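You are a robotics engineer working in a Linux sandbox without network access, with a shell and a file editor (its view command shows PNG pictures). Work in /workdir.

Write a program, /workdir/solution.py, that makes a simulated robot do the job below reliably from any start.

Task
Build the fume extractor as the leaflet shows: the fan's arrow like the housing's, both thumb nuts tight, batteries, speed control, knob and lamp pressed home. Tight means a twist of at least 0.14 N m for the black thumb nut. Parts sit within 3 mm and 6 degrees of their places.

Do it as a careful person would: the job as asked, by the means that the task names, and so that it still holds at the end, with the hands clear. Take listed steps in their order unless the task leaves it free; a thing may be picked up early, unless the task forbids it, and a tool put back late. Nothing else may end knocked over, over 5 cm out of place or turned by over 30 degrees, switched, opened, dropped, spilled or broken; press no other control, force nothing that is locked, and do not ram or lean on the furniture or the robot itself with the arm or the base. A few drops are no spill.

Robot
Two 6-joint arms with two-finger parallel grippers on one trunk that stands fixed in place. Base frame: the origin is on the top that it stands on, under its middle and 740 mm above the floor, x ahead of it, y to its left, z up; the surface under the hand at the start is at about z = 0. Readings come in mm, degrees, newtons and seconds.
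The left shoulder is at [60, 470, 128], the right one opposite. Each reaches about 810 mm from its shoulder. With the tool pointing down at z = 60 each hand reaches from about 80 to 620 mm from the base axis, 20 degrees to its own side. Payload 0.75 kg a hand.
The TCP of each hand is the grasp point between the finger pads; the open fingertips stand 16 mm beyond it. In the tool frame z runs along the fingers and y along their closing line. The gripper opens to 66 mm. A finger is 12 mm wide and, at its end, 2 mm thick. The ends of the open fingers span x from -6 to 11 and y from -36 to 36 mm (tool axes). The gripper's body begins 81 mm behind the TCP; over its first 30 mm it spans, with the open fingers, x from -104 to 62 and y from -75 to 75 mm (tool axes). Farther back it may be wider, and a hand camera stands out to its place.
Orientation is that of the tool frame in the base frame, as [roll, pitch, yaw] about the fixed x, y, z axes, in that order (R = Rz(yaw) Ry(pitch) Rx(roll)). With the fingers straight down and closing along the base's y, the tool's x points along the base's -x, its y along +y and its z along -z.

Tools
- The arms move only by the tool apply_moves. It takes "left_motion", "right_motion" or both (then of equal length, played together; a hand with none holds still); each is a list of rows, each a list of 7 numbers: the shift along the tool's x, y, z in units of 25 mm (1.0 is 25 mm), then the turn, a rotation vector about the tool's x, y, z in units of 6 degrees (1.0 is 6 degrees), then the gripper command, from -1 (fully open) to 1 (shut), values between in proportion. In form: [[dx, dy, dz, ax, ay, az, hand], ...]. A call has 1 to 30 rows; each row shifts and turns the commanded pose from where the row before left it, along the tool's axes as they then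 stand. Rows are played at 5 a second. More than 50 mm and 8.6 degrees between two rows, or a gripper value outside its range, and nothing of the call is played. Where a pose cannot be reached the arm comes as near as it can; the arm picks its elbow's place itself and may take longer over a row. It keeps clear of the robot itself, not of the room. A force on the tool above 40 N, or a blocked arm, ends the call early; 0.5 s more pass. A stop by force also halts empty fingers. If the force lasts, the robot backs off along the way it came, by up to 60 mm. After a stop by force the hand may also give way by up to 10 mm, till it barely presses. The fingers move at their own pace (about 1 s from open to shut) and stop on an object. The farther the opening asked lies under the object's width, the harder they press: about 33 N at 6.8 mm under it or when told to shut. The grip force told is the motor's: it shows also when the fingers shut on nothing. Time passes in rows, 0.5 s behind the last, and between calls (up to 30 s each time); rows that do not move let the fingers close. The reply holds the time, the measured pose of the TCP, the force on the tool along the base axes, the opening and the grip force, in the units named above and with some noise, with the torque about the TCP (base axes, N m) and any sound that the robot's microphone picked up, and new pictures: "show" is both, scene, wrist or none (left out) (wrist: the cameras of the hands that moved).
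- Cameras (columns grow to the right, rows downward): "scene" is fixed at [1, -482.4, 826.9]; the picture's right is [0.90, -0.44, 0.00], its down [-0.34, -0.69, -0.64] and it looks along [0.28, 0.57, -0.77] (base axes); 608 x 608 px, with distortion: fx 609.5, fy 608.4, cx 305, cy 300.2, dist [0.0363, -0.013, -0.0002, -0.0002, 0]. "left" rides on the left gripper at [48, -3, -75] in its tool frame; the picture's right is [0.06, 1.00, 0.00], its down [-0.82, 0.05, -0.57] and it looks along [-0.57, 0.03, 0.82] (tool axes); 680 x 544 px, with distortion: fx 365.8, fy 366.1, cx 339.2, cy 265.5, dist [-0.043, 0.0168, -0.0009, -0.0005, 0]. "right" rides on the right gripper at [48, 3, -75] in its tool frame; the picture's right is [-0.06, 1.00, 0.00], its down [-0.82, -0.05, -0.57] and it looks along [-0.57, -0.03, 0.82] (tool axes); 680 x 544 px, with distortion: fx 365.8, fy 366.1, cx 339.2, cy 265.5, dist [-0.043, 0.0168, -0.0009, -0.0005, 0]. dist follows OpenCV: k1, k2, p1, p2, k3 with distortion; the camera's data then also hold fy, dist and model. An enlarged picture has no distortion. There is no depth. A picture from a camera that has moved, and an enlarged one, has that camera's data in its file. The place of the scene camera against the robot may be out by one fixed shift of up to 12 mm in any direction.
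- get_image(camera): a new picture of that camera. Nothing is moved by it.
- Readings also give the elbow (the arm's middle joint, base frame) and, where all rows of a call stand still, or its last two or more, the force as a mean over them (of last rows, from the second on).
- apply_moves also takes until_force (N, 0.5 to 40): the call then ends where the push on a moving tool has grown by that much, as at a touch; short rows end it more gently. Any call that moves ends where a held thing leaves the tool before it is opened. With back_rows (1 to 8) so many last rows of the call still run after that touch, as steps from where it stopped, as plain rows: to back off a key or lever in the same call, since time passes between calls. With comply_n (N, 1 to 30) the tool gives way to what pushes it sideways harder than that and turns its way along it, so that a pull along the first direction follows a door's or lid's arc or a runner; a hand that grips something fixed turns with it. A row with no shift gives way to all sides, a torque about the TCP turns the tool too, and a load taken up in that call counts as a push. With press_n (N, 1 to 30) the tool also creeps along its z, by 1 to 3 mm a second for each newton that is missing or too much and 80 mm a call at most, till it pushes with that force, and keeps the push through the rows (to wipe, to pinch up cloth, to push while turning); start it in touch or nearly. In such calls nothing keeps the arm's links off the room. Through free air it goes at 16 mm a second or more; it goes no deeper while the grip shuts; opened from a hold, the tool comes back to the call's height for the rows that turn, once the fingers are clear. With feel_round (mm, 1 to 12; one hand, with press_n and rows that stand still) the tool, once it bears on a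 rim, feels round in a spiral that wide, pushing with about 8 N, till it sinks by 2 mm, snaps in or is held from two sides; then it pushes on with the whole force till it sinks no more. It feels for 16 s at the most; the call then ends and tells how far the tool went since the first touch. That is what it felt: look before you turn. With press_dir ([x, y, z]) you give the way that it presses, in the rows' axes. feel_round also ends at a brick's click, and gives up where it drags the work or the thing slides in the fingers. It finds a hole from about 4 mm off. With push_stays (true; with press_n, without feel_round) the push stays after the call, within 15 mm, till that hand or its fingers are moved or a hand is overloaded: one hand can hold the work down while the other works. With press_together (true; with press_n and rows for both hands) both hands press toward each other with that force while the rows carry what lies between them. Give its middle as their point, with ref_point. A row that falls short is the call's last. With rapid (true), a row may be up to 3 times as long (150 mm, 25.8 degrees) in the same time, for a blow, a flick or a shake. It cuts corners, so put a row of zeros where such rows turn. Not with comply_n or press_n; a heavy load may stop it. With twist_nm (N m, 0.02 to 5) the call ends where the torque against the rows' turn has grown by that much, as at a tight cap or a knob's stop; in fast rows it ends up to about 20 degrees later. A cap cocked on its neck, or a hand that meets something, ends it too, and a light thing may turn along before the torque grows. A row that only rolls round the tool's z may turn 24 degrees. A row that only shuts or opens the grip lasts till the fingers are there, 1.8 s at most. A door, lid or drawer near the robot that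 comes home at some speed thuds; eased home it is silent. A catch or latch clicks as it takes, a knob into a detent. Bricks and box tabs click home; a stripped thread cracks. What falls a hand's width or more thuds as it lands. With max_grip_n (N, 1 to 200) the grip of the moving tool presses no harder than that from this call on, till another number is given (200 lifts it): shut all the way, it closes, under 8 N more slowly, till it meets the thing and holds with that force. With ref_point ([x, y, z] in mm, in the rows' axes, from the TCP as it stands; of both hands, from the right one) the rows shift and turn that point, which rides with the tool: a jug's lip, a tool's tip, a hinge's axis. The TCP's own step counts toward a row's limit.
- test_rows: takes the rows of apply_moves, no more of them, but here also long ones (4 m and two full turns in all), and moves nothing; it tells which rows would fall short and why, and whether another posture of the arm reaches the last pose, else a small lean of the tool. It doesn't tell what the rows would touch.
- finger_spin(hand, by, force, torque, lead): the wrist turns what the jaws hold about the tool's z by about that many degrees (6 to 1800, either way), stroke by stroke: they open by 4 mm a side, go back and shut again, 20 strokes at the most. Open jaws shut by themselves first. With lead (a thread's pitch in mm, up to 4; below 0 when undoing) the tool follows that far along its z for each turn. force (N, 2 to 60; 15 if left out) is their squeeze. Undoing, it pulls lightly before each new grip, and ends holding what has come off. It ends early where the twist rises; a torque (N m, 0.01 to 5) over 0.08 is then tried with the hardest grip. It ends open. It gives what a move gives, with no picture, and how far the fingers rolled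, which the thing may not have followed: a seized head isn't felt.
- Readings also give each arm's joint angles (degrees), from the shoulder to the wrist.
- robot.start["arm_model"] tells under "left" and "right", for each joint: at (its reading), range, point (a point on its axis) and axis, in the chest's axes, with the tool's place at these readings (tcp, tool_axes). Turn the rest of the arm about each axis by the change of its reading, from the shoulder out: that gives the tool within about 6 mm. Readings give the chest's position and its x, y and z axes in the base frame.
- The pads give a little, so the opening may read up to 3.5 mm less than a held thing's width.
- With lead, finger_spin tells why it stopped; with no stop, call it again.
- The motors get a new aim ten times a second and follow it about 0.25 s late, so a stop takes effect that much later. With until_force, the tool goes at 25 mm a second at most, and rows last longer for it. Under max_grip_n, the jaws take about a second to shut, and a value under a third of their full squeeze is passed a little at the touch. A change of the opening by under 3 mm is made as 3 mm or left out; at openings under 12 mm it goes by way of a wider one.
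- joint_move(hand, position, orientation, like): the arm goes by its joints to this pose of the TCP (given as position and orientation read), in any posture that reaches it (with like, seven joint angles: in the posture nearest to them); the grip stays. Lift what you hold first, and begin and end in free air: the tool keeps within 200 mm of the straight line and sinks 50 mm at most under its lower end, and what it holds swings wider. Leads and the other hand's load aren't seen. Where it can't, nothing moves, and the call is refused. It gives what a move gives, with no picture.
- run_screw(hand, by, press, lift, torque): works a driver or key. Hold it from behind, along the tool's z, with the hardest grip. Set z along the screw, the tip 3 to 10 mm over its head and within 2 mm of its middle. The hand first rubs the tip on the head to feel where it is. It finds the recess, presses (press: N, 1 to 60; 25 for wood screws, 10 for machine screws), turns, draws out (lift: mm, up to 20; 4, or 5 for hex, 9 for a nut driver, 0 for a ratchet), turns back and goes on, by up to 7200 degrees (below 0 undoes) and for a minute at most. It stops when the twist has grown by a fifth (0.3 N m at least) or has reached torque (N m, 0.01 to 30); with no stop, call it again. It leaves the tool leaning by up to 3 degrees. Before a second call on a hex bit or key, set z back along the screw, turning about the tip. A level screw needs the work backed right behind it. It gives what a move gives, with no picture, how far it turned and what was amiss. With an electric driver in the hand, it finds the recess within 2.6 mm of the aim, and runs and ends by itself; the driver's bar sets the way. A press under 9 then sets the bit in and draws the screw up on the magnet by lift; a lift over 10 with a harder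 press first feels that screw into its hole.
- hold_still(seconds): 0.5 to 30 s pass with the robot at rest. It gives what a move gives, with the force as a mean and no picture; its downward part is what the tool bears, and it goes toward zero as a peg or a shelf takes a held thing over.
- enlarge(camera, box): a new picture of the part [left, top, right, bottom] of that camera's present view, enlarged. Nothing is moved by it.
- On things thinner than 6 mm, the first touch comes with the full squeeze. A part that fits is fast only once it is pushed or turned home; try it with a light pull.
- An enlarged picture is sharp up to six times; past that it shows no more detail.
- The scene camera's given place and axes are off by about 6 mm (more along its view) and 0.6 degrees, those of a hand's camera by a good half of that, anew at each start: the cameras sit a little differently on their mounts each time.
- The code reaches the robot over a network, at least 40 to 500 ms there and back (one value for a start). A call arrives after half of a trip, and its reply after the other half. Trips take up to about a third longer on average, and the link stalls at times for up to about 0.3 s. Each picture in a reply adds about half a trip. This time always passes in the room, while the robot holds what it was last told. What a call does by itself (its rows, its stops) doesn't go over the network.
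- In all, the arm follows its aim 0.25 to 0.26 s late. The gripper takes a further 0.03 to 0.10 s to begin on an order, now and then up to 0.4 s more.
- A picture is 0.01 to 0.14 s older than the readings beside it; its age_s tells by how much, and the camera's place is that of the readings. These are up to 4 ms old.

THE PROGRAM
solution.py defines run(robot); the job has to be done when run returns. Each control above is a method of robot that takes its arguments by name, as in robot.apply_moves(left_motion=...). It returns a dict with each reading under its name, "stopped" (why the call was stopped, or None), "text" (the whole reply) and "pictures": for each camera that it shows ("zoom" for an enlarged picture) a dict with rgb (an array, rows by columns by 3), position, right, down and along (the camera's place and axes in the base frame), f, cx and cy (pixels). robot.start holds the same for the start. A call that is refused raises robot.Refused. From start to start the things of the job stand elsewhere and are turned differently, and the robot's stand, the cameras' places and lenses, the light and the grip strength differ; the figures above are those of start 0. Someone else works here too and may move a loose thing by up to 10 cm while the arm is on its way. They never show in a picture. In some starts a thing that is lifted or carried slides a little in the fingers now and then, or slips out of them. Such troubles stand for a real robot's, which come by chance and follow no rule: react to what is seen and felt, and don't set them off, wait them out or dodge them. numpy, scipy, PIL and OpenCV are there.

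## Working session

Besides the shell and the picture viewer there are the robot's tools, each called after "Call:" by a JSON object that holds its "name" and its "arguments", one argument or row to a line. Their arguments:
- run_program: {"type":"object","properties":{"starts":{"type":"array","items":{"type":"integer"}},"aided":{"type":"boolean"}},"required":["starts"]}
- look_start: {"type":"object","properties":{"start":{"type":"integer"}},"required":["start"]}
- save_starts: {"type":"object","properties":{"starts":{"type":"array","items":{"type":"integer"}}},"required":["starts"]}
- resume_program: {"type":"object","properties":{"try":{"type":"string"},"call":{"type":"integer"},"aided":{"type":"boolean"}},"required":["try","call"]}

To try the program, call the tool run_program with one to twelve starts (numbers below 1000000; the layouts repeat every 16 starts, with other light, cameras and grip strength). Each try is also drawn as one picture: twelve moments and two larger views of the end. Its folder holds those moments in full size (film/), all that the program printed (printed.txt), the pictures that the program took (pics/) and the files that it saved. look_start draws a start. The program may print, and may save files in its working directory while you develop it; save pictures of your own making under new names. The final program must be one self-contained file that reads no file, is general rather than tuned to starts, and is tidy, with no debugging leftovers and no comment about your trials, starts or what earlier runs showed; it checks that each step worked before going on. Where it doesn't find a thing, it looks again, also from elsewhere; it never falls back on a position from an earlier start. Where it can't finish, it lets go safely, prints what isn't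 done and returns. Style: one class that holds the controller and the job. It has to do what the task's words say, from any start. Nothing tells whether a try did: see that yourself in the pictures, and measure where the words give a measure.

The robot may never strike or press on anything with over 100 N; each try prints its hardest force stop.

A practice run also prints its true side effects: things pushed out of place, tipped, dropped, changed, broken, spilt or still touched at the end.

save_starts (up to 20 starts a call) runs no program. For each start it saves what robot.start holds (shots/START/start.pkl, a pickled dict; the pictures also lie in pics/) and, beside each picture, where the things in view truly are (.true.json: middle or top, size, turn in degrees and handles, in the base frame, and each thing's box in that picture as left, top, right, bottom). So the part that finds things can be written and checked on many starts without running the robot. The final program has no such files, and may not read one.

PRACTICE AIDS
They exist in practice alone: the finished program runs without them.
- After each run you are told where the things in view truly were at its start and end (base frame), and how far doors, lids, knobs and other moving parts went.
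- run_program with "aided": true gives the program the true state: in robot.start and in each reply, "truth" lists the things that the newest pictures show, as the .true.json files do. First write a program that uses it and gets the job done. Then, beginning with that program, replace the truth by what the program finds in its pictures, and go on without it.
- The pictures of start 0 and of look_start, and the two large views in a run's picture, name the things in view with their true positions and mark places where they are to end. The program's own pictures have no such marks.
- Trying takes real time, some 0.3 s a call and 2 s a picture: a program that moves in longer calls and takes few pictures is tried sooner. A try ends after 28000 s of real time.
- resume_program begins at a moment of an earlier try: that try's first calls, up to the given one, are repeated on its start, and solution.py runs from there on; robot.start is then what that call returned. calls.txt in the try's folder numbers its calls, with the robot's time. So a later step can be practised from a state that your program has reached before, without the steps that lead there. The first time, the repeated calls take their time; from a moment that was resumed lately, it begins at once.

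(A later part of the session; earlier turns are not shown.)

```bash
cd /workdir && cat src/80_planning.py src/85_handling.py src/86_sliding.py
```

```text
    # ------------------------------------------------------------ planning

    def seat(self, step):
        return self.housing @ pose(STEPS[step][1])

    def awkwardness(self, arm, tools, openings, maps, rise=30.0):
        """A cost for each tool pose: infinite if the arm can't get there or the gripper has no room."""
        low, high = self.joints_for(arm, tools), self.joints_for(arm, shifted(tools, Z * rise))
        spare = np.where(np.abs(high - low).max(1) < 70, np.minimum(leeway(low), leeway(high)), -1)
        room = np.full(len(tools), -1.0)
        for opening in set(openings):
            some = (openings == opening) & (spare > 1)
            room[some] = sum(share * clearance(maps, tools[some], *gripper_points(opening + more)).clip(-99, 6)
                             for more, share in ((0, 0.75), (9, 0.02)))
        cost = (3 * (np.arccos(-tools[:, 2, 2].clip(-1, 1)) / (30 * RAD)) ** 2 + 40 / np.maximum(spare, 1)
                + 12 / (1 + np.maximum(room, 0)) + (low[:, 3] / 45) ** 2 + (low[:, 5] / 110) ** 2)
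        return np.where(room > 0, cost, np.inf)

    def easiest(self, paths, opening, maps):
        """Of some paths of the tool, the easiest one with the arm for it; None if there is none."""
        tools = paths.reshape(-1, 4, 4)
        costs = np.array([
            self.awkwardness(arm, tools, np.full(len(tools), opening), maps).reshape(paths.shape[:2]).max(1)
            + np.where(np.ptp(self.joints_for(arm, paths)[..., 5], axis=1) < 180, 0, np.inf) for arm in self.arms])
        side, path = np.unravel_index(costs.argmin(), costs.shape)
        return Record(arm=self.arms[side], tools=paths[path], cost=costs.min()) if np.isfinite(costs.min()) else None

    def grasps_at(self, arm, kind, where, maps, seating=False, wanted=True):
        """For each grasp of a part at a pose: its cost (infinite if it can't be done) and the tool's pose."""
        costs, best = np.full(len(kind.tools), np.inf), np.zeros((len(kind.tools), 4, 4))
        lies = where @ kind.twins
        up = np.einsum("tj,gjk->tgk", lies[:, 2, :3], kind.tools[:, :3, :3])
        twin, grasp = np.nonzero((np.abs(up[..., 1]) < 0.42) & (up[..., 2] < -np.cos(66 * RAD)) & wanted)
        tools = lies[twin] @ kind.tools[grasp]
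        cost = kind.costs[grasp] + 60 * np.abs(tools[:, 2, 1]) + self.awkwardness(
            arm, tools, kind.widths[grasp] + (4 if seating else 7), maps, kind.entry + 3 if seating else 30)
        for i in np.argsort(-cost):
            costs[grasp[i]], best[grasp[i]] = cost[i], tools[i]
        return costs, best

    @staticmethod
    def free_spots(kind, maps, count=14):
        """Places on flat ground with room for a part, spread over the work area."""
        grid = np.stack(np.meshgrid(np.arange(-300.0, 150, 5), np.arange(-400.0, 400, 5)), -1)
        flat = (np.abs(heights_at(maps, 1, grid) - ground_level(grid)) < 1) & (
            np.abs(inside_board(grid[..., 0], grid[..., 1])) > 5)
        room = ndimage.distance_transform_edt(flat) * 5 - kind.radius
        worth = np.where(room > 4, np.minimum(room, 35) - np.abs(grid[..., 1]) / 20, -np.inf)
        spots = []
        while len(spots) < count and worth.max() > -np.inf:
            spots.append(grid.reshape(-1, 2)[worth.argmax()])
            worth[np.linalg.norm(grid - spots[-1], axis=-1) < 70] = -np.inf
        return spots

    def plan(self, part, step, whim=0.0, aside=False):
        """The first move of the easiest way to get a part to the seat of a step, directly or by setting it down
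        between. A move aside always sets it down. Whim varies the choice after a failure."""
        kind, seat = part.kind, self.seat(step)
        now, later = self.maps(part), self.maps(part, STEPS[:step] if aside else ())
        poses = [part.pose, seat]
        tables = [[self.grasps_at(arm, kind, part.pose, now) for arm in self.arms],
                  [self.grasps_at(arm, kind, seat, later, True) for arm in self.arms]]
        bias = whim * self.random.random((len(self.arms), len(kind.tools)))
        costs = np.array([[cost for cost, _ in row] for row in tables]) + bias
        if np.isfinite(costs[0].min()) and (aside or (costs[0] + costs[1]).min() > MOVE_COST + 25):
            rests = [spin @ rest for rest in kind.rests[:kind.stands]
                     for spin in spins(360 if kind.round and abs(rest[2, 2]) > 0.99 else 30)]
            poses += [set_down(kind, rest, spot) for spot in self.free_spots(kind, later) for rest in rests]
            wanted = (kind.costs == 0) | (costs[0].min(0) < costs[0].min() + 6) | np.isfinite(costs[1]).any(0)
            tables += [[self.grasps_at(arm, kind, where, later, wanted=wanted) for arm in self.arms]
                       for where in poses[2:]]
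            costs = np.array([[cost for cost, _ in row] for row in tables]) + bias
        rest_of_way = np.where(np.arange(len(poses)) == 1, 0, np.inf)
        for _ in range(4):
            onward = (costs + rest_of_way[:, None, None])[1:]
            totals = costs + onward.min(0) + MOVE_COST
            rest_of_way[2:] = totals[2:].min((1, 2))
        onward[0] += np.inf if aside else 0
        totals = costs[0] + onward.min(0)
        if not np.isfinite(totals.min()):
            return None
        side, grasp = np.unravel_index(totals.argmin(), totals.shape)
        target = 1 + onward[:, side, grasp].argmin()
        pick, place = (tables[i][side][1][grasp] for i in (0, target))
        return Record(cost=totals.min(), arm=self.arms[side], part=part, width=kind.widths[grasp], pick=pick,
                      seating=target == 1, goal=place @ inverse(pick) @ part.pose)

    def within_grasp(self, kind, where, maps):
        return min(self.grasps_at(arm, kind, where, maps)[0].min() for arm in self.arms) < 30

    # ------------------------------------------------------------ handling

    def widest_gap(self, maps, tool, width, gaps):
        """The widest of some gaps by which the fingers can stand off a part without meeting anything."""
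        fitting = [gap for gap in gaps if clearance(maps, tool[None], *gripper_points(width + gap))[0] > 0]
        return max(fitting[0] if fitting else gaps[-1], 12.5 - width)

    def sight_part(self, arm, part, reaches):
        """Looks at a part from where the hand is. Returns its pose as the hand has to meet it."""
        view = self.look(arm)
        result = judged([view], part.kind, part.pose, self.bodies(part), [4, 4, 1, 1.5, 1.5, 5], reaches)
        if result.belief > 0.5:
            part.pose = nearest_twin(part.kind, result.pose, part.pose)
        elif not self.relocate([view], part):
            if result.belief < 0.38:
                raise Lost(f"the {part.kind.name} is not where it was", part)
            part.pose = nearest_twin(part.kind, result.pose, part.pose)
        return self.tool(arm) @ inverse(view.tool) @ part.pose

    def pick(self, move):
        """Takes a part from where it lies and lifts it clear."""
        arm, part, kind = self.use(move.arm), move.part, move.part.kind
        hold = inverse(part.pose) @ move.pick
        up = unit(Z - move.pick[2, 1] * move.pick[:3, 1])
        gap = self.widest_gap(self.maps(part), move.pick, move.width, (22, 16, 12, 9, 7))
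        tips = carry(move.pick, gripper_points(move.width + gap)[0])[:, 2].min()
        clear = carry(part.pose, kind.form.corners)[:, 2].max() - tips + 4
        arm.opening = OPEN
        self.travel(arm, self.within_reach(arm, shifted(move.pick, up * (clear + 22))))
        first = self.sight_part(arm, part, (14, 7, 3))
        if np.abs(difference(first @ hold, move.pick)).max() > 9:
            raise Trouble(f"the {kind.name} has shifted")
        arm.opening = min(move.width + gap, OPEN)
        self.glide(arm, shifted(first @ hold, up * clear), 12.0, still=2)
        goal = self.sight_part(arm, part, (7, 3)) @ hold
        point = carry(goal, PAD)
        self.settle(arm, shifted(goal, up * clear), point + up * clear, within=min(1.2, gap / 8))
        self.glide(arm, goal, 7.0)
        if self.settle(arm, goal, point, within=0.9, tries=3) > 3.5:
            raise Trouble(f"the fingers do not get to the {kind.name}")
        in_hand = inverse(self.tool(arm)) @ goal @ inverse(hold)
        self.set_opening(arm, 0)
        if not max(move.width - 4.5, 1.5) < arm.width < move.width + 2:
            raise Lost(f"the fingers missed the {kind.name}", part)
        squeezed = in_hand @ hold
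        in_hand = nudged(in_hand, np.r_[-carry(squeezed, PAD)[1] * Y, turn_vector(swing(squeezed[:3, 1], Y))],
                         carry(squeezed, PAD))
        arm.held = Record(part=part, in_hand=in_hand, width=move.width)
        part.origin, part.pose = part.pose, None
        self.lift(arm, 22.0, up)

    def within_reach(self, arm, tool):
        """The joints for a tool pose; if it is out of reach, for the same point with the tool leaning a little."""
        toward = unit(np.cross(Z, arm.shoulder[:3, 3] - tool[:3, 3]))
        options = self.joints_for(arm, np.array([nudged(tool, np.r_[0, 0, 0, toward * lean], carry(tool, PAD))
                                                 for lean in np.arange(0, 25, 1.5)]))
        return options[np.minimum(leeway(options), 1).argmax()]

    def lift(self, arm, height, up=Z):
        start = self.tool(arm)
        path = np.array([self.within_reach(arm, shifted(start, up * h)) for h in np.linspace(0, height, 8)])
        self.follow(arm, paced(np.unwrap(path, axis=0, period=360), 10.0), learn=False)

    def sight_load(self, arm):
        """Measures how the held part sits in the fingers, where it may have slid."""
        held, view = arm.held, self.look(arm)
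        form, others, axes = held.part.kind.form, self.bodies(), np.kron(np.eye(2), view.tool[:3, :3])
        hold = axes @ np.diag(np.array([3, 0.7, 3, 1, 4, 1.5]) ** -2) @ axes.T + np.diag([1.0, 1, 0, 0, 0, 0])
        pivot, expected = carry(view.tool, PAD), view.tool @ held.in_hand

        def worth(result):
            slip = difference(result.pose, expected, pivot) / [30, 30, 30, 14, 14, 14]
            return np.sqrt(result.count) * (result.score - 0.3) * np.exp(-np.linalg.norm(slip))

        best = fit([view], form, expected, hold, others, pivot=pivot, reaches=(8, 4, 3), limit=400)
        if best.score < 0.72:
            starts = [nudged(expected, np.r_[-slide * Z, twist * view.tool[:3, 1]], pivot)
                      for slide, twist in itertools.product((-3, 0, 3, 6, 9), (0, -10, 10))]
            starts += sweep(view, form, expected, others, 30, (-3, 0, 3), (0.94, 1, 1.06), 4)
            best = max([best] + [fit([view], form, start, hold, others, expected, pivot, (10, 5, 3), 400)
                                 for start in starts], key=worth)
        if best.score > 0.35:
            held.in_hand = inverse(view.tool) @ best.pose
        return best.score

    def push(self, arm, goal, force, rows=4, speed=6.0):
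        """Moves the tool down toward a pose, with a force that builds up on the last part of the way."""
        start = self.tool(arm)
        step = difference(goal, start)
        path = paced(self.joints_for(arm, np.array([nudged(start, step * s) for s in np.linspace(0, 1, 12)])), speed)
        press = np.outer(np.r_[np.zeros(len(path)), np.linspace(0, force, rows + 1)[1:]], [0, 0, -1, 0, 0, 0])
        return self.follow(arm, np.vstack([path, np.tile(path[-1], (rows, 1))]), still=2, press=press)

    def relax(self, arm):
        """Takes all force off the tool, where it is."""
        self.follow(arm, np.tile(self.joints(arm), (2, 1)), learn=False)

    def release(self, arm):
        """Lets go of the held part and draws the fingers up clear of it."""
        kind, tool = arm.held.part.kind, self.tool(arm)
        width = np.ptp(kind.form.corners @ arm.held.in_hand[1, :3]) if kind.round else arm.held.width
        opening = width + self.widest_gap(self.maps(), tool, width, (16, 12, 9, 6, 4))
        part = self.give_up_load(arm)
        self.set_opening(arm, opening)
        tips = carry(tool, gripper_points(round(opening))[0])[:, 2].min()
        self.lift(arm, carry(part.pose, kind.form.corners)[:, 2].max() - tips + 20)

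    def bring(self, arm, goal, height):
        """Carries the held part to some height over a pose, and returns the nearest twin of that pose."""
        held = arm.held
        self.travel(arm, self.within_reach(arm, shifted(goal @ inverse(held.in_hand), Z * height)), 36.0)
        self.sight_load(arm)
        return nearest_twin(held.part.kind, goal, self.tool(arm) @ held.in_hand)

    def put_down(self, arm, goal):
        goal = self.bring(arm, goal, 22)
        tool = goal @ inverse(arm.held.in_hand)
        self.glide(arm, shifted(tool, 5 * Z), 8.0)
        self.settle(arm, shifted(tool, 5 * Z), within=1.5, tries=2)
        self.push(arm, shifted(tool, -Z), 1.5, rows=1, speed=3.0)
        self.relax(arm)
        self.release(arm)

    # ------------------------------------------------------------ moving things that can't be grasped

    def slide_plan(self, part, goal, maps):
        """How two fingertips on top of a part can slide it to a pose, if nothing is in its way."""
        kind = part.kind
        middle = carry(part.pose, kind.middle)
        step = difference(goal, part.pose, middle)
        stages = [nudged(np.eye(4), step * share, middle) for share in np.linspace(0, 1, 16)]
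        outline = carry(part.pose, kind.form.points)
        floor = max(outline[:, 2].min(), BOARD.top) + 2
        if heights_at(maps, 0, np.array([carry(stage, outline) for stage in stages[2:]])).max() > floor:
            return None
        opening = np.clip(1.6 * np.linalg.norm((outline - middle)[:, :2], axis=1).mean() - 22, 0, 50)
        touch = pose((*middle[:2], outline[:, 2].max()))
        tools = np.array([touch @ spin @ turned(180 * Y) @ pose(-TIP) for spin in spins(15)])
        plan = self.easiest(np.array(stages)[None, ::3] @ tools[:, None], opening, maps)
        return plan and Record(**vars(plan), opening=opening, goal=goal)

    def slide(self, part, plan):
        arm = self.use(plan.arm)
        arm.opening = plan.opening
        self.travel(arm, self.within_reach(arm, shifted(plan.tools[0], 18 * Z)))
        self.glide(arm, shifted(plan.tools[0], 4 * Z), 6.0)
        self.push(arm, plan.tools[0], 3.0, rows=1, speed=3.0)
        self.follow(arm, paced(self.joints_for(arm, plan.tools), 7.0, 3.0), still=2, learn=False, press_n=5.0)
        part.pose = plan.goal
        self.lift(arm, 25.0)
        if not self.examine(part):
            raise Lost(f"the {part.kind.name} did not slide as meant", part)

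    def tip_plan(self, y, maps):
        """How the fingertips can tip a flat fan up over the board's near edge, at some place along it."""
        edge, touch = np.array([BOARD.x0, y, BOARD.top]), np.array([-80.0, 0, 16.5 - BOARD.top])
        if heights_at(maps, 2, edge + np.array([(x, v, 0) for x in range(-80, 30, 5) for v in range(-40, 41, 5)])
                      ).max() > BOARD.top:
            return None
        angles = np.linspace(0, 95, 20)
        tips = edge + np.array([turn(Y * angle) @ touch for angle in angles])
        paths = [[pose(tip, turn(Y * (angle / 4 - 18)) @ turn(180 * X)) @ pose(-TIP - 5.5 * X)
                  for tip, angle in zip(tips, angles)]]
        plan = self.easiest(np.array(paths), 40.0, maps)
        return plan and Record(**vars(plan), edge=edge, pushes=unit(edge - tips))

    def tip_up(self, part, plan):
        arm = self.use(plan.arm)
        arm.opening = 40.0
        behind = carry(part.pose, part.kind.form.corners)[:, 0].min() - (BOARD.x0 - 80) - 7
        start = shifted(plan.tools[0], X * behind)
        self.travel(arm, self.within_reach(arm, shifted(start, 25 * Z)))
        self.look(arm)
        self.glide(arm, start, 7.0)
        self.settle(arm, start, within=1.2, tries=3)
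        self.glide(arm, plan.tools[0], 4.0, learn=False)
        rows = np.r_[0, 0, 0, np.arange(len(plan.tools))]
        forces = plan.pushes[rows] * np.minimum(4 + 3 * np.arange(len(rows)), 13)[:, None]
        self.follow(arm, self.joints_for(arm, plan.tools[rows]), still=2, press=np.c_[forces, 0 * forces])
        self.relax(arm)
        part.pose = nudged(shifted(part.pose, -X * (behind + 7)), np.r_[0, 0, 0, 90 * Y], plan.edge)
        self.lift(arm, 25.0)
        if not self.examine(part):
            raise Lost("the fan did not stand up", part)

    def stand_up(self, part):
        """A fan that lies flat is too wide for the fingers: it is slid to the board's edge and tipped up over it."""
        maps, middle = self.maps(part), carry(part.pose, part.kind.middle)
        askew = (np.arctan2(part.pose[1, 0], part.pose[0, 0]) / RAD + 45) % 90 - 45
        plan = self.tip_plan(middle[1], maps)
        if plan and abs(askew) < 9 and -62 < middle[0] - BOARD.x0 < -36:
            return self.tip_up(part, plan)
        for y in sorted(np.arange(-330.0, 331, 10), key=lambda y: abs(y - middle[1])):
            goal = set_down(part.kind, turned(-askew * Z) @ part.pose, np.array([BOARD.x0 - 49, y]))
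            plan = all(self.tip_plan(y + off, maps) for off in (-12, 12)) and self.slide_plan(part, goal, maps)
            if plan:
                return self.slide(part, plan)
        raise Trouble("the fan lies flat where it can't be stood up")

    def shove(self, part):
        """Slides a part that can't be grasped where it lies to a place nearby where it can."""
        kind, maps, middle = part.kind, self.maps(part), carry(part.pose, part.kind.middle)
        lie = levelled(kind, part.pose)
        for distance, heading in itertools.product((25, 45, 70, 100), self.random.permutation(spins(30))):
            goal = set_down(kind, lie, middle + distance * heading[:3, 0])
            outline = carry(goal, kind.form.points)
            if (heights_at(maps, 1, outline).max() < outline[:, 2].min() + 1 and goal[2, 3] < lie[2, 3] + 1
                    and self.within_grasp(kind, goal, maps)):
                plan = self.slide_plan(part, goal, maps)
                if plan:
                    return self.slide(part, plan)
        raise Lost(f"the {kind.name} lies where it can't be grasped", part)
```

```bash
cd /workdir && cat src/87_fitting.py src/90_job.py src/99_end.py
```

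```text
    # ------------------------------------------------------------ fitting
    # Seats are given in the housing's frame here, since each look may find the housing shifted.

    def height_over(self, arm, seat):
        return (self.tool(arm) @ arm.held.in_hand)[2, 3] - seat[2, 3]

    def line_up(self, arm, seat, learn=True):
        """Brings the held part to a pose as exactly as the arm can."""
        held = arm.held
        self.glide(arm, self.housing @ seat @ inverse(held.in_hand), 8.0, learn=learn)
        self.sight_load(arm)
        place = nearest_twin(held.part.kind, self.housing @ seat, self.tool(arm) @ held.in_hand)
        self.settle(arm, place @ inverse(held.in_hand), place[:3, 3], within=0.55, tries=6)

    def enter(self, arm, seat, tries=9):
        """Lowers the held part into the guides of its seat; where it meets a rim, it tries again beside."""
        held, kind = arm.held, arm.held.part.kind
        for attempt in range(tries):
            above = shifted(seat, Z * (kind.entry + 3) + spiral(attempt))
            self.line_up(arm, above, learn=attempt == 0)
            self.push(arm, self.housing @ shifted(above, -10 * Z) @ inverse(held.in_hand), 2.0, rows=1, speed=3.0)
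            if kind.round:
                self.sight_load(arm)
            if self.height_over(arm, seat) < kind.entry - (4.5 if kind is NUT else 3):
                return
        raise Trouble(f"the {kind.name} does not go into its seat")

    def lower(self, arm, seat):
        """Lowers the held part along its guides, a little at a time so that a jam builds up no great force."""
        jams = 0
        while jams < 3:
            wanted = max(self.height_over(arm, seat) - 15, -1)
            self.push(arm, self.housing @ shifted(seat, Z * wanted) @ inverse(arm.held.in_hand), 4.0, rows=1, speed=10.0)
            if self.height_over(arm, seat) > wanted + 8:
                jams += 1
                self.line_up(arm, shifted(seat, Z * (self.height_over(arm, seat) + 4)), learn=False)
            elif wanted < 0:
                return
        raise Trouble(f"the {arm.held.part.kind.name} jams on the way into its seat")

    def press(self, arm, force, rows=10):
        """Presses straight down with a force."""
        self.regain_aim(arm)
        down = -self.tool(arm)[2, :3]
        return self.send(arm, np.tile(arm.aim, (rows, 1)), press_n=force, press_dir=down.tolist())

    def insert(self, arm, seat):
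        """Puts the held part into its seat and lets go of it."""
        kind = arm.held.part.kind
        seat = inverse(self.housing) @ self.bring(arm, seat, kind.entry + 16)
        self.heard.clear()
        self.enter(arm, seat)
        if kind is not NUT:
            self.lower(arm, seat)
        if kind in PUSH_FITS and not self.snapped():
            self.press(arm, 14.0)
        self.relax(arm)
        self.release(arm)

    def snapped(self):
        return any("snap" in sound for sound in self.heard)

    def gauge(self, part, step, views):
        """Measures from the side how high a part stands over its seat."""
        kind, views = part.kind, list(views)
        for attempt in range(6):
            if attempt or not views:
                views.append(self.look_at(carry(self.seat(step), kind.form.high * Z), views, part,
                                          distance=(150, 230), slant=(22, 48)))
            seat, others = nearest_twin(kind, self.seat(step), part.pose), self.bodies(part)
            heights = {0, 4, 8, round(np.clip(part.pose[2, 3] - seat[2, 3], 0, None) / 4) * 4}
            results = [judged(views[-3:], kind, shifted(seat, Z * height), others, [0.5, 0.5, 3, 1, 1, 1])
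                       for height in heights]
            best = max((result for result in results if result.pose[2, 3] > seat[2, 3] - 2.5),
                       key=lambda result: result.belief, default=Record(belief=0.0))
            if best.belief > (0.33 if kind is FAN else 0.5) and best.information[2, 2] > 22:
                part.pose = best.pose
                return best.pose[2, 3] - seat[2, 3]
            if attempt > 1 and best.belief < 0.3:
                break
        raise Lost(f"the {kind.name} is not in its seat", part)

    def press_down(self, part, force):
        """Presses on top of a part with the fingertips, which straddle the speed control's shaft."""
        top, opening = (26.0, 15.0) if part.kind is CONTROL else (part.kind.form.high[2], 0.0)
        touch = pose(part.pose[:3, 3] + top * Z)
        tools = [touch @ spin @ turned((180 + lean) * Y) @ pose(-TIP) for spin in spins(15) for lean in (0, 9, -9, 18, -18)]
        plan = self.easiest(np.array(tools)[:, None], opening, self.maps(part))
        if not plan:
            raise Trouble(f"there is no room to press the {part.kind.name}")
        arm, tool = self.use(plan.arm), plan.tools[0]
        arm.opening = opening
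        self.travel(arm, self.within_reach(arm, shifted(tool, 22 * Z)))
        self.look(arm)
        self.glide(arm, shifted(tool, 4 * Z), 7.0)
        self.settle(arm, shifted(tool, 4 * Z), touch[:3, 3], within=1.0, tries=3)
        self.push(arm, shifted(tool, -Z), 5.0, rows=2, speed=3.0)
        self.press(arm, force)
        self.lift(arm, 25.0)

    def press_home(self, part, step, height):
        """Presses on a part till it is down in its seat, where a push fit is heard to snap in."""
        snaps = part.kind in PUSH_FITS
        for _ in range(3):
            if height < 2 and (self.snapped() or not snaps):
                return
            self.press_down(part, 30.0 if snaps else 10.0)
            height = self.gauge(part, step, [])
        if height > (2 if self.snapped() or not snaps else 0.8):
            raise Trouble(f"the {part.kind.name} does not go home")

    def stroke(self, arm, axis, end, pace=8.3, **options):
        """Rolls the hand about a nut's axis, which passes through the middle of the pads; tells whether it met a twist."""
        start = turn_vector(inverse(axis) @ self.tool(arm))[2]
        angles = np.linspace(start, end, 2 + int(abs(end - start) / pace))[1:]
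        path = self.joints_for(arm, np.array([axis @ turned(Z * angle) @ pose(-NUT_GRIP) for angle in angles]))
        return self.follow(arm, path, learn=False, **options)["stopped"] is not None

    def tighten(self, part, step):
        """Turns a nut down its stud stroke by stroke, till a fresh grip finds it tight from the start."""
        upright = pose((0, 0, 5.0), turn(180 * Y))
        tools = np.array([[self.seat(step) @ upright @ spin @ pose(-NUT_GRIP)] for spin in spins(30)])
        plan = self.easiest(tools, 36.0, self.maps(part))
        if not plan:
            raise Trouble("there is no room to turn the thumb nut")
        arm, grip, stopped, tight = self.use(plan.arm), TURNING_GRIP, False, False
        upright = upright @ turned(-Z * self.joints_for(arm, self.seat(step) @ upright @ pose(-NUT_GRIP))[5])
        first = upright @ turned(-STROKE * Z) @ pose(-NUT_GRIP)
        arm.opening = 38.0
        self.travel(arm, self.within_reach(arm, shifted(self.seat(step) @ first, 24 * Z)))
        self.look(arm)
        axis, tool = self.seat(step) @ upright, self.seat(step) @ first
        self.settle(arm, shifted(tool, 18 * Z), within=1.2, tries=3)
        self.glide(arm, tool, 6.0)
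        for _ in range(16):
            if self.settle(arm, tool, axis[:3, 3], within=1.1, tries=4) > 3.5:
                raise Trouble("the fingers do not get to the thumb nut")
            self.set_opening(arm, 0, max_grip_n=grip)
            if abs(arm.width - 20.5) > 2.5:
                raise Lost("the thumb nut is not on its stud", part)
            bearing = np.tile(np.r_[-3 * Z, 0, 0, 0], (30, 1))
            if stopped:
                stopped = tight = self.stroke(arm, axis, 30 - STROKE, 2.0, press=bearing, twist_nm=TWIST + 0.03)
                grip += 4
            else:
                stopped = self.stroke(arm, axis, STROKE, press=bearing, twist_nm=TWIST)
            self.set_opening(arm, 38.0, max_grip_n=200)
            if tight or self.stroke(arm, axis, -STROKE, twist_nm=TWIST):
                break
            arm.aim = None
        self.lift(arm, 30.0)
        if not tight or self.gauge(part, step, []) > 1.5:
            raise Trouble("the thumb nut is not tight")

    # ------------------------------------------------------------ the job

    @staticmethod
    def in_guides(part, seat):
        miss = difference(nearest_twin(part.kind, part.pose, seat), seat)
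        return np.linalg.norm(miss[:2]) < 4 and -4 < miss[2] < part.kind.entry - 2 and np.linalg.norm(miss[3:]) < 10

    def carry_out(self, move):
        """Picks a part up and seats it or sets it down; returns a view of the result."""
        self.pick(move)
        (self.insert if move.seating else self.put_down)(move.arm, move.goal)
        return self.look(move.arm)

    def advance(self, step, whim):
        """Does the next thing that a step of the leaflet needs; tells whether the step is done."""
        kind, seat = STEPS[step][0], self.seat(step)
        parts = [part for part in self.parts if part.kind is kind and not part.fitted]
        if all(part.pose is None for part in parts):
            self.recover(parts[0], seat)
        parts, views = [part for part in parts if part.pose is not None], []
        if kind is FAN and abs(parts[0].pose[2, 1]) > 0.8:
            self.stand_up(parts[0])
            return False
        if kind is FAN:
            self.read_arrow(parts[0])
        part = next((part for part in parts if self.in_guides(part, seat)), None)
        if part is None:
            move = min(filter(None, (self.plan(part, step, whim) for part in parts)), key=lambda m: m.cost, default=None)
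            if move is None:
                self.shove(parts[0])
                return False
            part, views = move.part, [self.carry_out(move)]
            if not move.seating:
                self.confirm(part, views)
                return False
        height = self.gauge(part, step, views)
        if kind is FAN:
            self.read_arrow(part, views)
            if not self.in_guides(part, seat):
                raise Trouble("the fan's arrow points the wrong way")
        if kind is NUT:
            self.tighten(part, step)
        else:
            self.press_home(part, step, height)
        part.fitted = True
        return True

    def confirm(self, part, views):
        """Measures where a part has come to rest that was set down."""
        result = locate(views, part.kind, levelled(part.kind, part.pose), self.bodies(part), (10, 6, 3))
        if result.belief > 0.55:
            part.pose = nearest_twin(part.kind, result.pose, part.pose, part.kind.lookalikes)
        elif not self.examine(part):
            raise Lost(f"the {part.kind.name} did not stay where it was put", part)

    def make_way(self, step, whim):
        """Moves a part aside that the parts fitted before it would put out of reach."""
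        part = self.parts[step]
        if part.pose is None:
            self.recover(part, self.seat(step))
        if not self.within_grasp(part.kind, part.pose, self.maps(part, STEPS[:step])):
            move = self.plan(part, step, whim, aside=True)
            if move:
                self.confirm(part, [self.carry_out(move)])
        return True

    def back_off(self):
        """Puts back what is held, and opens and lifts a hand that is down among the things."""
        for arm in self.arms:
            if arm.held:
                self.relax(arm)
                self.lift(arm, 25.0)
                self.put_down(arm, arm.held.part.origin)
            elif self.headroom(arm, self.joints(arm)[None])[0] < 25:
                self.relax(arm)
                self.set_opening(arm, max(arm.opening, arm.width + 8), max_grip_n=200)
                self.lift(arm, 40.0)

    def persist(self, action, step, failures=8):
        """Repeats an action till it reports success; after a failure it backs off, finds what was lost and
        varies its choices."""
        failed, lost, trouble = 0, None, None
        for _ in range(30):
            try:
                if trouble:
                    self.back_off()
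                if lost:
                    self.recover(lost, self.seat(step))
                lost = trouble = None
                if action(step, 6.0 * failed):
                    return
            except (Trouble, self.robot.Refused) as error:
                failed, trouble, lost = failed + 1, error, getattr(error, "part", lost)
                print(f"{STEPS[step][0].name}: {error}")
                if failed == failures:
                    break
        raise Trouble(f"the {STEPS[step][0].name} could not be fitted")

    def withdraw(self):
        """Lets go and takes both hands well clear."""
        self.back_off()
        for arm in self.arms:
            arm.opening = OPEN
            self.travel(arm, PARK)

    def build(self):
        done = 0
        try:
            self.inventory(self.survey())
            for step in range(len(STEPS)):
                if STEPS[step][0] in (NUT, *PUSH_FITS):
                    with contextlib.suppress(Trouble):
                        self.persist(self.make_way, step, 3)
            for step in range(len(STEPS)):
                self.persist(self.advance, step)
                done += 1
            print("The fume extractor is built.")
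        except (Trouble, self.robot.Refused) as error:
            print(f"Stopped: {error}. Not done:", ", ".join(kind.name for kind, _ in STEPS[done:]))
        for _ in range(3):
            with contextlib.suppress(Trouble, self.robot.Refused):
                return self.withdraw()


def run(robot):
    Builder(robot).build()
```

```bash
cd /workdir && cat src/30_models.py
```

```text
# ---------------------------------------------------------------- the things of the job
# The site frame has its origin on the table under the middle of the duct, and its y along the duct.
# A part's frame has its origin in the middle of its foot, and the site's axes once the part is fitted.

BOARD = Record(x0=-135.0, x1=144.0, y0=-380.0, y1=400.0, top=8.0)
FLOOR, WALL_TOP, LID_TOP, SHELF_TOP, STUD_TOP, STUD_X, SHELF_X = 14.0, 94.0, 114.0, 18.0, 126.0, 44.5, -78.0
SLOTS = [(55, 4), (38, 8), (19, 16), (-1, 12), (-28, 25), (-55, 4)]
HOLDERS = [(-55, 152, 25), (-55, 210, 12), (-55, 262, 16), (-55, 310, 8), (-55, 355, 4), (60, 355, 4)]
HOLDER_FLOOR, LEAFLET_X = 12.0, 205.0
PAD, TIP = np.array([4.0, 0.0, 11.0]), np.array([4.5, 0.0, 15.5])


def arrow(length, where):
    """A yellow arrow that points along -y, printed on the xy plane of the given pose."""
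    shaft = rectangle(-0.115, 0.115, -0.07, 0.5, 0)
    head = np.array([[-0.29, -0.07, 0], [0.29, -0.07, 0], [0, -0.5, 0]])
    return [mark(carry(where, outline * length), where[:3, 2], "yellow") for outline in (shaft, head)]


def pocket(y, half_x, half_y, top):
    walls = []
    for side, (near, half) in enumerate([(half_x, half_y), (half_y, half_x)] * 2):
        rings = [rectangle(near + lead, near + 3.3, -half - 3.3, half + 3.3, z)
                 for lead, z in ((0, SHELF_TOP), (0, top - 1.5), (3, top))]
        walls.append(moved(loft(rings, "housing"), pose((SHELF_X, y, 0), turn(Z * 90 * side))))
    return walls


def bench_pieces():
    """The work board with its holders and with the stops that the housing sits between."""
    top = BOARD.top
    return [box(BOARD.x0, BOARD.x1, BOARD.y0, BOARD.y1, 0, top, "board"),
            mark(rectangle(-128.6, -115.5, -348.7, -276.3, top), Z, "yellow"),
            box(-114, -105.3, -35, 35, top, 15, "black"), box(51.5, 60.1, -35, 35, top, 15, "black"),
            lathe([(9, top), (9, 20)], "black", -23, -280),
            *[box(-10, 40, side * 62.1, side * 71, top, 15, "black") for side in (-1, 1)],
            *[box(x - 44.4, x + 44.4, y - t / 2 - 4.3, y + t / 2 + 4.3, top, 25.4, "black") for x, y, t in HOLDERS],
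            *[box(25.5, 74.5, y - 15.5, y + 15.5, top, 19.4, "black") for y in (-155, -220)]]


def housing_pieces():
    pieces = [box(-40.6, 40.6, -62, 62, BOARD.top, FLOOR, "housing"),
              box(-105, -51, -88, 88, BOARD.top, SHELF_TOP, "housing"),
              lathe([(8, SHELF_TOP), (8, 30)], "steel", SHELF_X, -70), mark(circle(2.9, 30, SHELF_X, -70), Z, "black"),
              *pocket(72, 19.3, 10.3, 39.7), *pocket(30, 19.3, 10.3, 39.7), *pocket(-22, 13.3, 15.3, 27.7),
              *arrow(47.5, pose((-51, -0.5, 69.5), turn(-90 * Y)))]
    ends = [62] + [y + side * (t / 2 + 0.3) for y, t in SLOTS for side in (1, -1)] + [-62]
    for side in (-1, 1):
        pieces += [box(side * 40.6, side * 51, -62, 62, BOARD.top, WALL_TOP, "housing"),
                   lathe([(2.5, WALL_TOP), (2.5, STUD_TOP - 1), (1.5, STUD_TOP)], "steel", side * STUD_X)]
        pieces += [loft([rectangle(side * 35.5, side * 40.6, low + lead, high - lead, z)
                         for lead, z in ((0, FLOOR), (0, WALL_TOP - 2), (1.5, WALL_TOP))], "housing")
                   for high, low in zip(ends[::2], ends[1::2])]
        x = SHELF_X + 8 * side
        pieces += [mark(rectangle(x - 2.1, x + 2.1, y - 3.2, y + 3.2, SHELF_TOP), Z, "yellow") for y in (72, 30)]
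    return pieces


def site_shape(housing):
    return shape(BENCH.pieces + [moved(piece, housing) for piece in HOUSING.pieces])


BENCH, HOUSING = shape(bench_pieces()), shape(housing_pieces())
TABLE = shape([box(-900, 900, -900, 900, -20, 0, "table", False)])


def finger_section(z, opening):
    """A finger's extent along the tool's x and y at a height z of the tool frame."""
    levels = [-60, -50, -36, 15.5]
    return (np.interp(z, levels, [-29, -29, -22, -1]), np.interp(z, levels, [29, 29, 19, 10]),
            opening / 2 + np.interp(z, [-60, 15.5], [6, -0.5]), opening / 2 + np.interp(z, levels, [28, 26, 23, 1.5]))


def finger_shape(opening):
    """What the fingers hide from the hand's camera."""
    def ring(z, side):
        x0, x1, y0, y1 = finger_section(z, opening)
        return rectangle(x0 - 1, x1 + 1, side * (y0 - 1.2), side * (y1 + 1), z + 0.7)
    return shape([loft([ring(a, side), ring(b, side)], "black", False)
                  for side in (-1, 1) for a, b in ((-75, -50), (-50, -36), (-36, 15.5))])


@functools.lru_cache(64)
def gripper_points(opening):
    """Points on the gripper in the tool frame, each with the class of the margin that it needs."""
    def grid(x0, x1, y0, y1, z, spacing):
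        xs, ys = (np.linspace(a, b, 2 + int(abs(b - a) / spacing)) for a, b in ((x0, x1), (y0, y1)))
        return [(x, y, z) for x in xs for y in ys if x in (x0, x1) or y in (y0, y1) or spacing > 10]
    tips, fingers, body = [], [], []
    for group, heights, spacing in ((tips, (15.5, 11, 6, 0), 4), (fingers, (-8, -16, -25, -36, -48, -60), 9)):
        for z, side in itertools.product(heights, (-1, 1)):
            x0, x1, y0, y1 = finger_section(z, opening)
            group += grid(x0, x1, side * y0, side * y1, z, spacing)
    for x0, x1, half, heights in ((-20, 20, 76, (-80, -103)), (-20, 20, 30, (-60,)),
                                  (30, 62, 10, (-72, -95)), (-107, -30, 23, (-92, -135)),
                                  (-37, 25, 37, (-135, -170, -205, -235))):
        for z in heights:
            body += grid(x0, x1, -half, half, z, 22)
    return np.array(tips + fingers + body), np.repeat([0, 1, 2], [len(tips), len(fingers), len(body)])


def spins(step, axis=Z):
    return [turned(axis * angle) for angle in range(0, 360, step)]


def pinch(point, axis, width, cost=0.0, pad=PAD):
    """All grasps of a point with the fingers closing along an axis: the tool's pose in the part's frame, width and cost."""
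    tools = [pose(point, swing(Y, side * axis) @ turn(Y * angle)) @ pose(-pad)
             for side in (1, -1) for angle in np.arange(0, 360, 7.5)]
    return [(tool, width, cost) for tool in tools]


def make_kind(name, pieces, tone, grasps, twins, entry, stands, lies=(), leans=(), lookalikes=None):
    """A sort of part. Twins are turns that leave it as it was, and lookalikes those that do so but for its
    marks. It may be set down as in stands, and be found so or as in lies and leans. Entry is the height over
    its seat at which it first meets its guides."""
    form = shape(pieces, 1.5)
    middle = (form.low + form.high) / 2
    tools, widths, costs = (np.array(column) for column in zip(*grasps))
    free = np.zeros(len(tools), bool)
    for width in set(widths):
        points = np.einsum("gij,pj->gpi", tools[widths == width, :3, :3], gripper_points(width + 2)[0])
        points = (points + tools[widths == width, None, :3, 3]).astype(np.float32)
        free[widths == width] = np.all([((points @ p.planes[:, :3].T - p.planes[:, 3]).max(-1) > 0).all(-1)
                                        for p in pieces if not p.mark], 0)
    free &= np.einsum("gci,gi->gc", form.corners - tools[:, None, :3, 3], tools[:, :3, 2]).min(1) > -28
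    rests, lookalikes = [turned(rest) for rest in (*stands, *lies, *leans)], np.array(lookalikes or twins)
    layouts = np.array([spin @ rest for rest in rests for spin in spins(15)])
    likeness = np.einsum("aij,tjk,bik->abt", layouts[:, :3, :3], lookalikes[:, :3, :3], layouts[:, :3, :3]).max(-1)
    return Record(name=name, form=form, middle=middle, tone=tone, tools=tools[free], widths=widths[free],
                  costs=costs[free],
                  twins=np.array(twins), lookalikes=lookalikes, round=len(twins) > 4, entry=entry,
                  rests=rests, stands=len(stands), flat_rests=len(stands) + len(lies),
                  lies=layouts[~np.tril(likeness > 2.99, -1).any(1)], radius=np.linalg.norm(form.high - middle),
                  size=np.clip(np.median(form.high - form.low), 18, 50))


def plate(name, thickness, tone, medium=None):
    half, tab = thickness / 2, min(thickness, 8)
    pieces = [box(-40, 40, -half, half, 0, 80, tone), box(-11, 11, -tab / 2, tab / 2, 80, 94, tone)]
    if medium:
        face = rectangle(-34, 34, 6, 74, 0)[:, [0, 2, 1]]
        pieces += [mark(face + side * half * Y, side * Y, medium) for side in (-1, 1)]
    grasps = pinch((0, 0, 87.5), Y, tab, 15) + pinch((0, 0, 87), X, 22) + [
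        grasp for side in (-1, 1) for corner in (1.0, 8.0)
        for grasp in pinch((0, side * (tab / 2 - 0.8), 86), X, 22, 25 - thickness, np.array([corner, 0, 14]))]
    return make_kind(name, pieces, tone, grasps, spins(180), WALL_TOP - FLOOR, stands=[90 * X], lies=[0 * X])


def fan_kind():
    pieces = [box(-40, 40, -12.5, 12.5, 0, 80, "black"), *arrow(20, pose((0, 0, 80)))]
    for side, radius, tone in ((1, 37.3, "black"), (-1, 37.3, "black"), (1, 15, "black"), (-1, 12, "yellow")):
        centre = [0, side * (12.5 + 0.05 * (radius < 20)), 40]
        pieces.append(mark(circle(radius, 0)[:, [0, 2, 1]] + centre, side * Y, tone))
    quarters = [pose(40 * Z) @ spin @ pose(-40 * Z) for spin in spins(90, Y)]
    grasps = [grasp for quarter in quarters for place in ((0, 0, 70), (25, 0, 65))
              for grasp in pinch(carry(quarter, place), Y, 25, place[0] / 3)]
    return make_kind("fan", pieces, "black", grasps, spins(360), WALL_TOP - FLOOR,
                     stands=[0 * Y, 90 * Y, -90 * Y], lies=[180 * Y, 90 * X, -90 * X],
                     lookalikes=[quarter @ flip for quarter in quarters for flip in spins(180)])


FAN = fan_kind()
FLEECE = plate("fleece filter", 8, "white")
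PLEATED = plate("pleated filter", 16, "blue", "black")
CARBON = plate("carbon filter", 12, "red", "black")
GRILLE = plate("grille", 4, "steel")
LID = make_kind(
    "lid", [box(-51, 51, -62, 62, 0, 20, "orange"), block([(6.8, 38.8, 34), (6.8, 38.8, 42), (5, 37, 44)], "black"),
            *[box(-6.6, 6.6, side * 27.6, side * 36.5, 20, 34, "black") for side in (-1, 1)],
            *[mark(circle(2.9, 20, side * STUD_X), Z, "black") for side in (-1, 1)]],
    "orange", pinch((0, 0, 38.5), X, 14), spins(180), STUD_TOP - WALL_TOP, stands=[0 * X])
NUT = make_kind(
    "thumb nut", [lathe([(6, 0), (6, 3.2)], "black"), lathe([(10.7, 3.2), (10.7, 12)], "black"),
                  mark(circle(2.8, 12), Z, "black"), mark(circle(2.8, 0), -Z, "black")],
    "black", pinch((0, 0, 7.6), Y, 21.4, pad=np.array([4.0, 0, 12.5])) + pinch((0, 0, 6), Z, 12, 5),
    spins(15), STUD_TOP - LID_TOP, stands=[0 * X, 90 * Y], lies=[180 * Y], leans=[22 * Y, 45 * Y, 150 * Y])
BATTERY = make_kind(
    "battery", [block([(18, 9, 0), (19, 10, 1), (19, 10, 62.3)], "yellow"), box(-19, 19, -10, 10, 62.3, 70, "black")],
    "yellow", pinch((0, 0, 59), Y, 20) + [
        grasp for z, cost in ((48, 0), (22, 0), (35, 3), (61, 5), (9, 5)) for y in (0, 7, -7)
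        for grasp in pinch((0, y, z), X, 38, cost + abs(y))],
    spins(180), 39.7 - SHELF_TOP, stands=[0 * X, 90 * X], lies=[90 * Y, 180 * X])
CONTROL = make_kind(
    "speed control", [block([(12, 14, 0), (13, 15, 1), (13, 15, 26)], "white"), lathe([(4.8, 26), (4.8, 29.7)], "steel"),
                      lathe([(3, 29.7), (3, 40.3), (2.3, 41)], "steel")],
    "white", [grasp for axis, across, width in ((Y, X, 30), (X, Y, 26)) for aside in (0, 7, -7)
              for grasp in pinch(19 * Z + aside * across, axis, width, abs(aside))] + [
        grasp for angle in (0, 45, 90, 135) for grasp in pinch(37.8 * Z, turn(angle * Z) @ X, 6, 4)],
    spins(180), 27.7 - SHELF_TOP, stands=[0 * X, 90 * Y], lies=[90 * X])
LAMP = make_kind(
    "lamp", [lathe([(1.9, 0), (2.5, 0.6), (2.5, 12)], "steel"), lathe([(6.2, 12), (7.1, 13), (7.1, 38)], "black"),
             lathe([(8.3, 38), (9, 38.7), (9, 51.5), (6.4, 54)], "green")],
    "green", pinch((0, 0, 27), Y, 14.2) + pinch((0, 0, 45), Y, 18), spins(15), 30 - SHELF_TOP,
    stands=[86 * Y], lies=[180 * Y])
KNOB = make_kind(
    "knob", [lathe([(9.7, 0), (9.7, 15), (9, 16)], "red"), mark(circle(8.9, 16), Z, "white")],
    "red", pinch((0, 0, 9), Y, 19.5), spins(15), 11.0, stands=[0 * X, 90 * Y], lies=[180 * Y])

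PUSH_FITS = [BATTERY, CONTROL, LAMP, KNOB]
STEPS = [(FAN, (0, -28, FLOOR)), (FLEECE, (0, 38, FLOOR)), (PLEATED, (0, 19, FLOOR)), (CARBON, (0, -1, FLOOR)),
         (GRILLE, (0, 55, FLOOR)), (GRILLE, (0, -55, FLOOR)), (LID, (0, 0, WALL_TOP)),
         (NUT, (STUD_X, 0, LID_TOP)), (NUT, (-STUD_X, 0, LID_TOP)),
         (BATTERY, (SHELF_X, 30, SHELF_TOP)), (BATTERY, (SHELF_X, 72, SHELF_TOP)),
         (CONTROL, (SHELF_X, -22, SHELF_TOP)), (LAMP, (SHELF_X, -70, SHELF_TOP)), (KNOB, (SHELF_X, -22, 48))]
```

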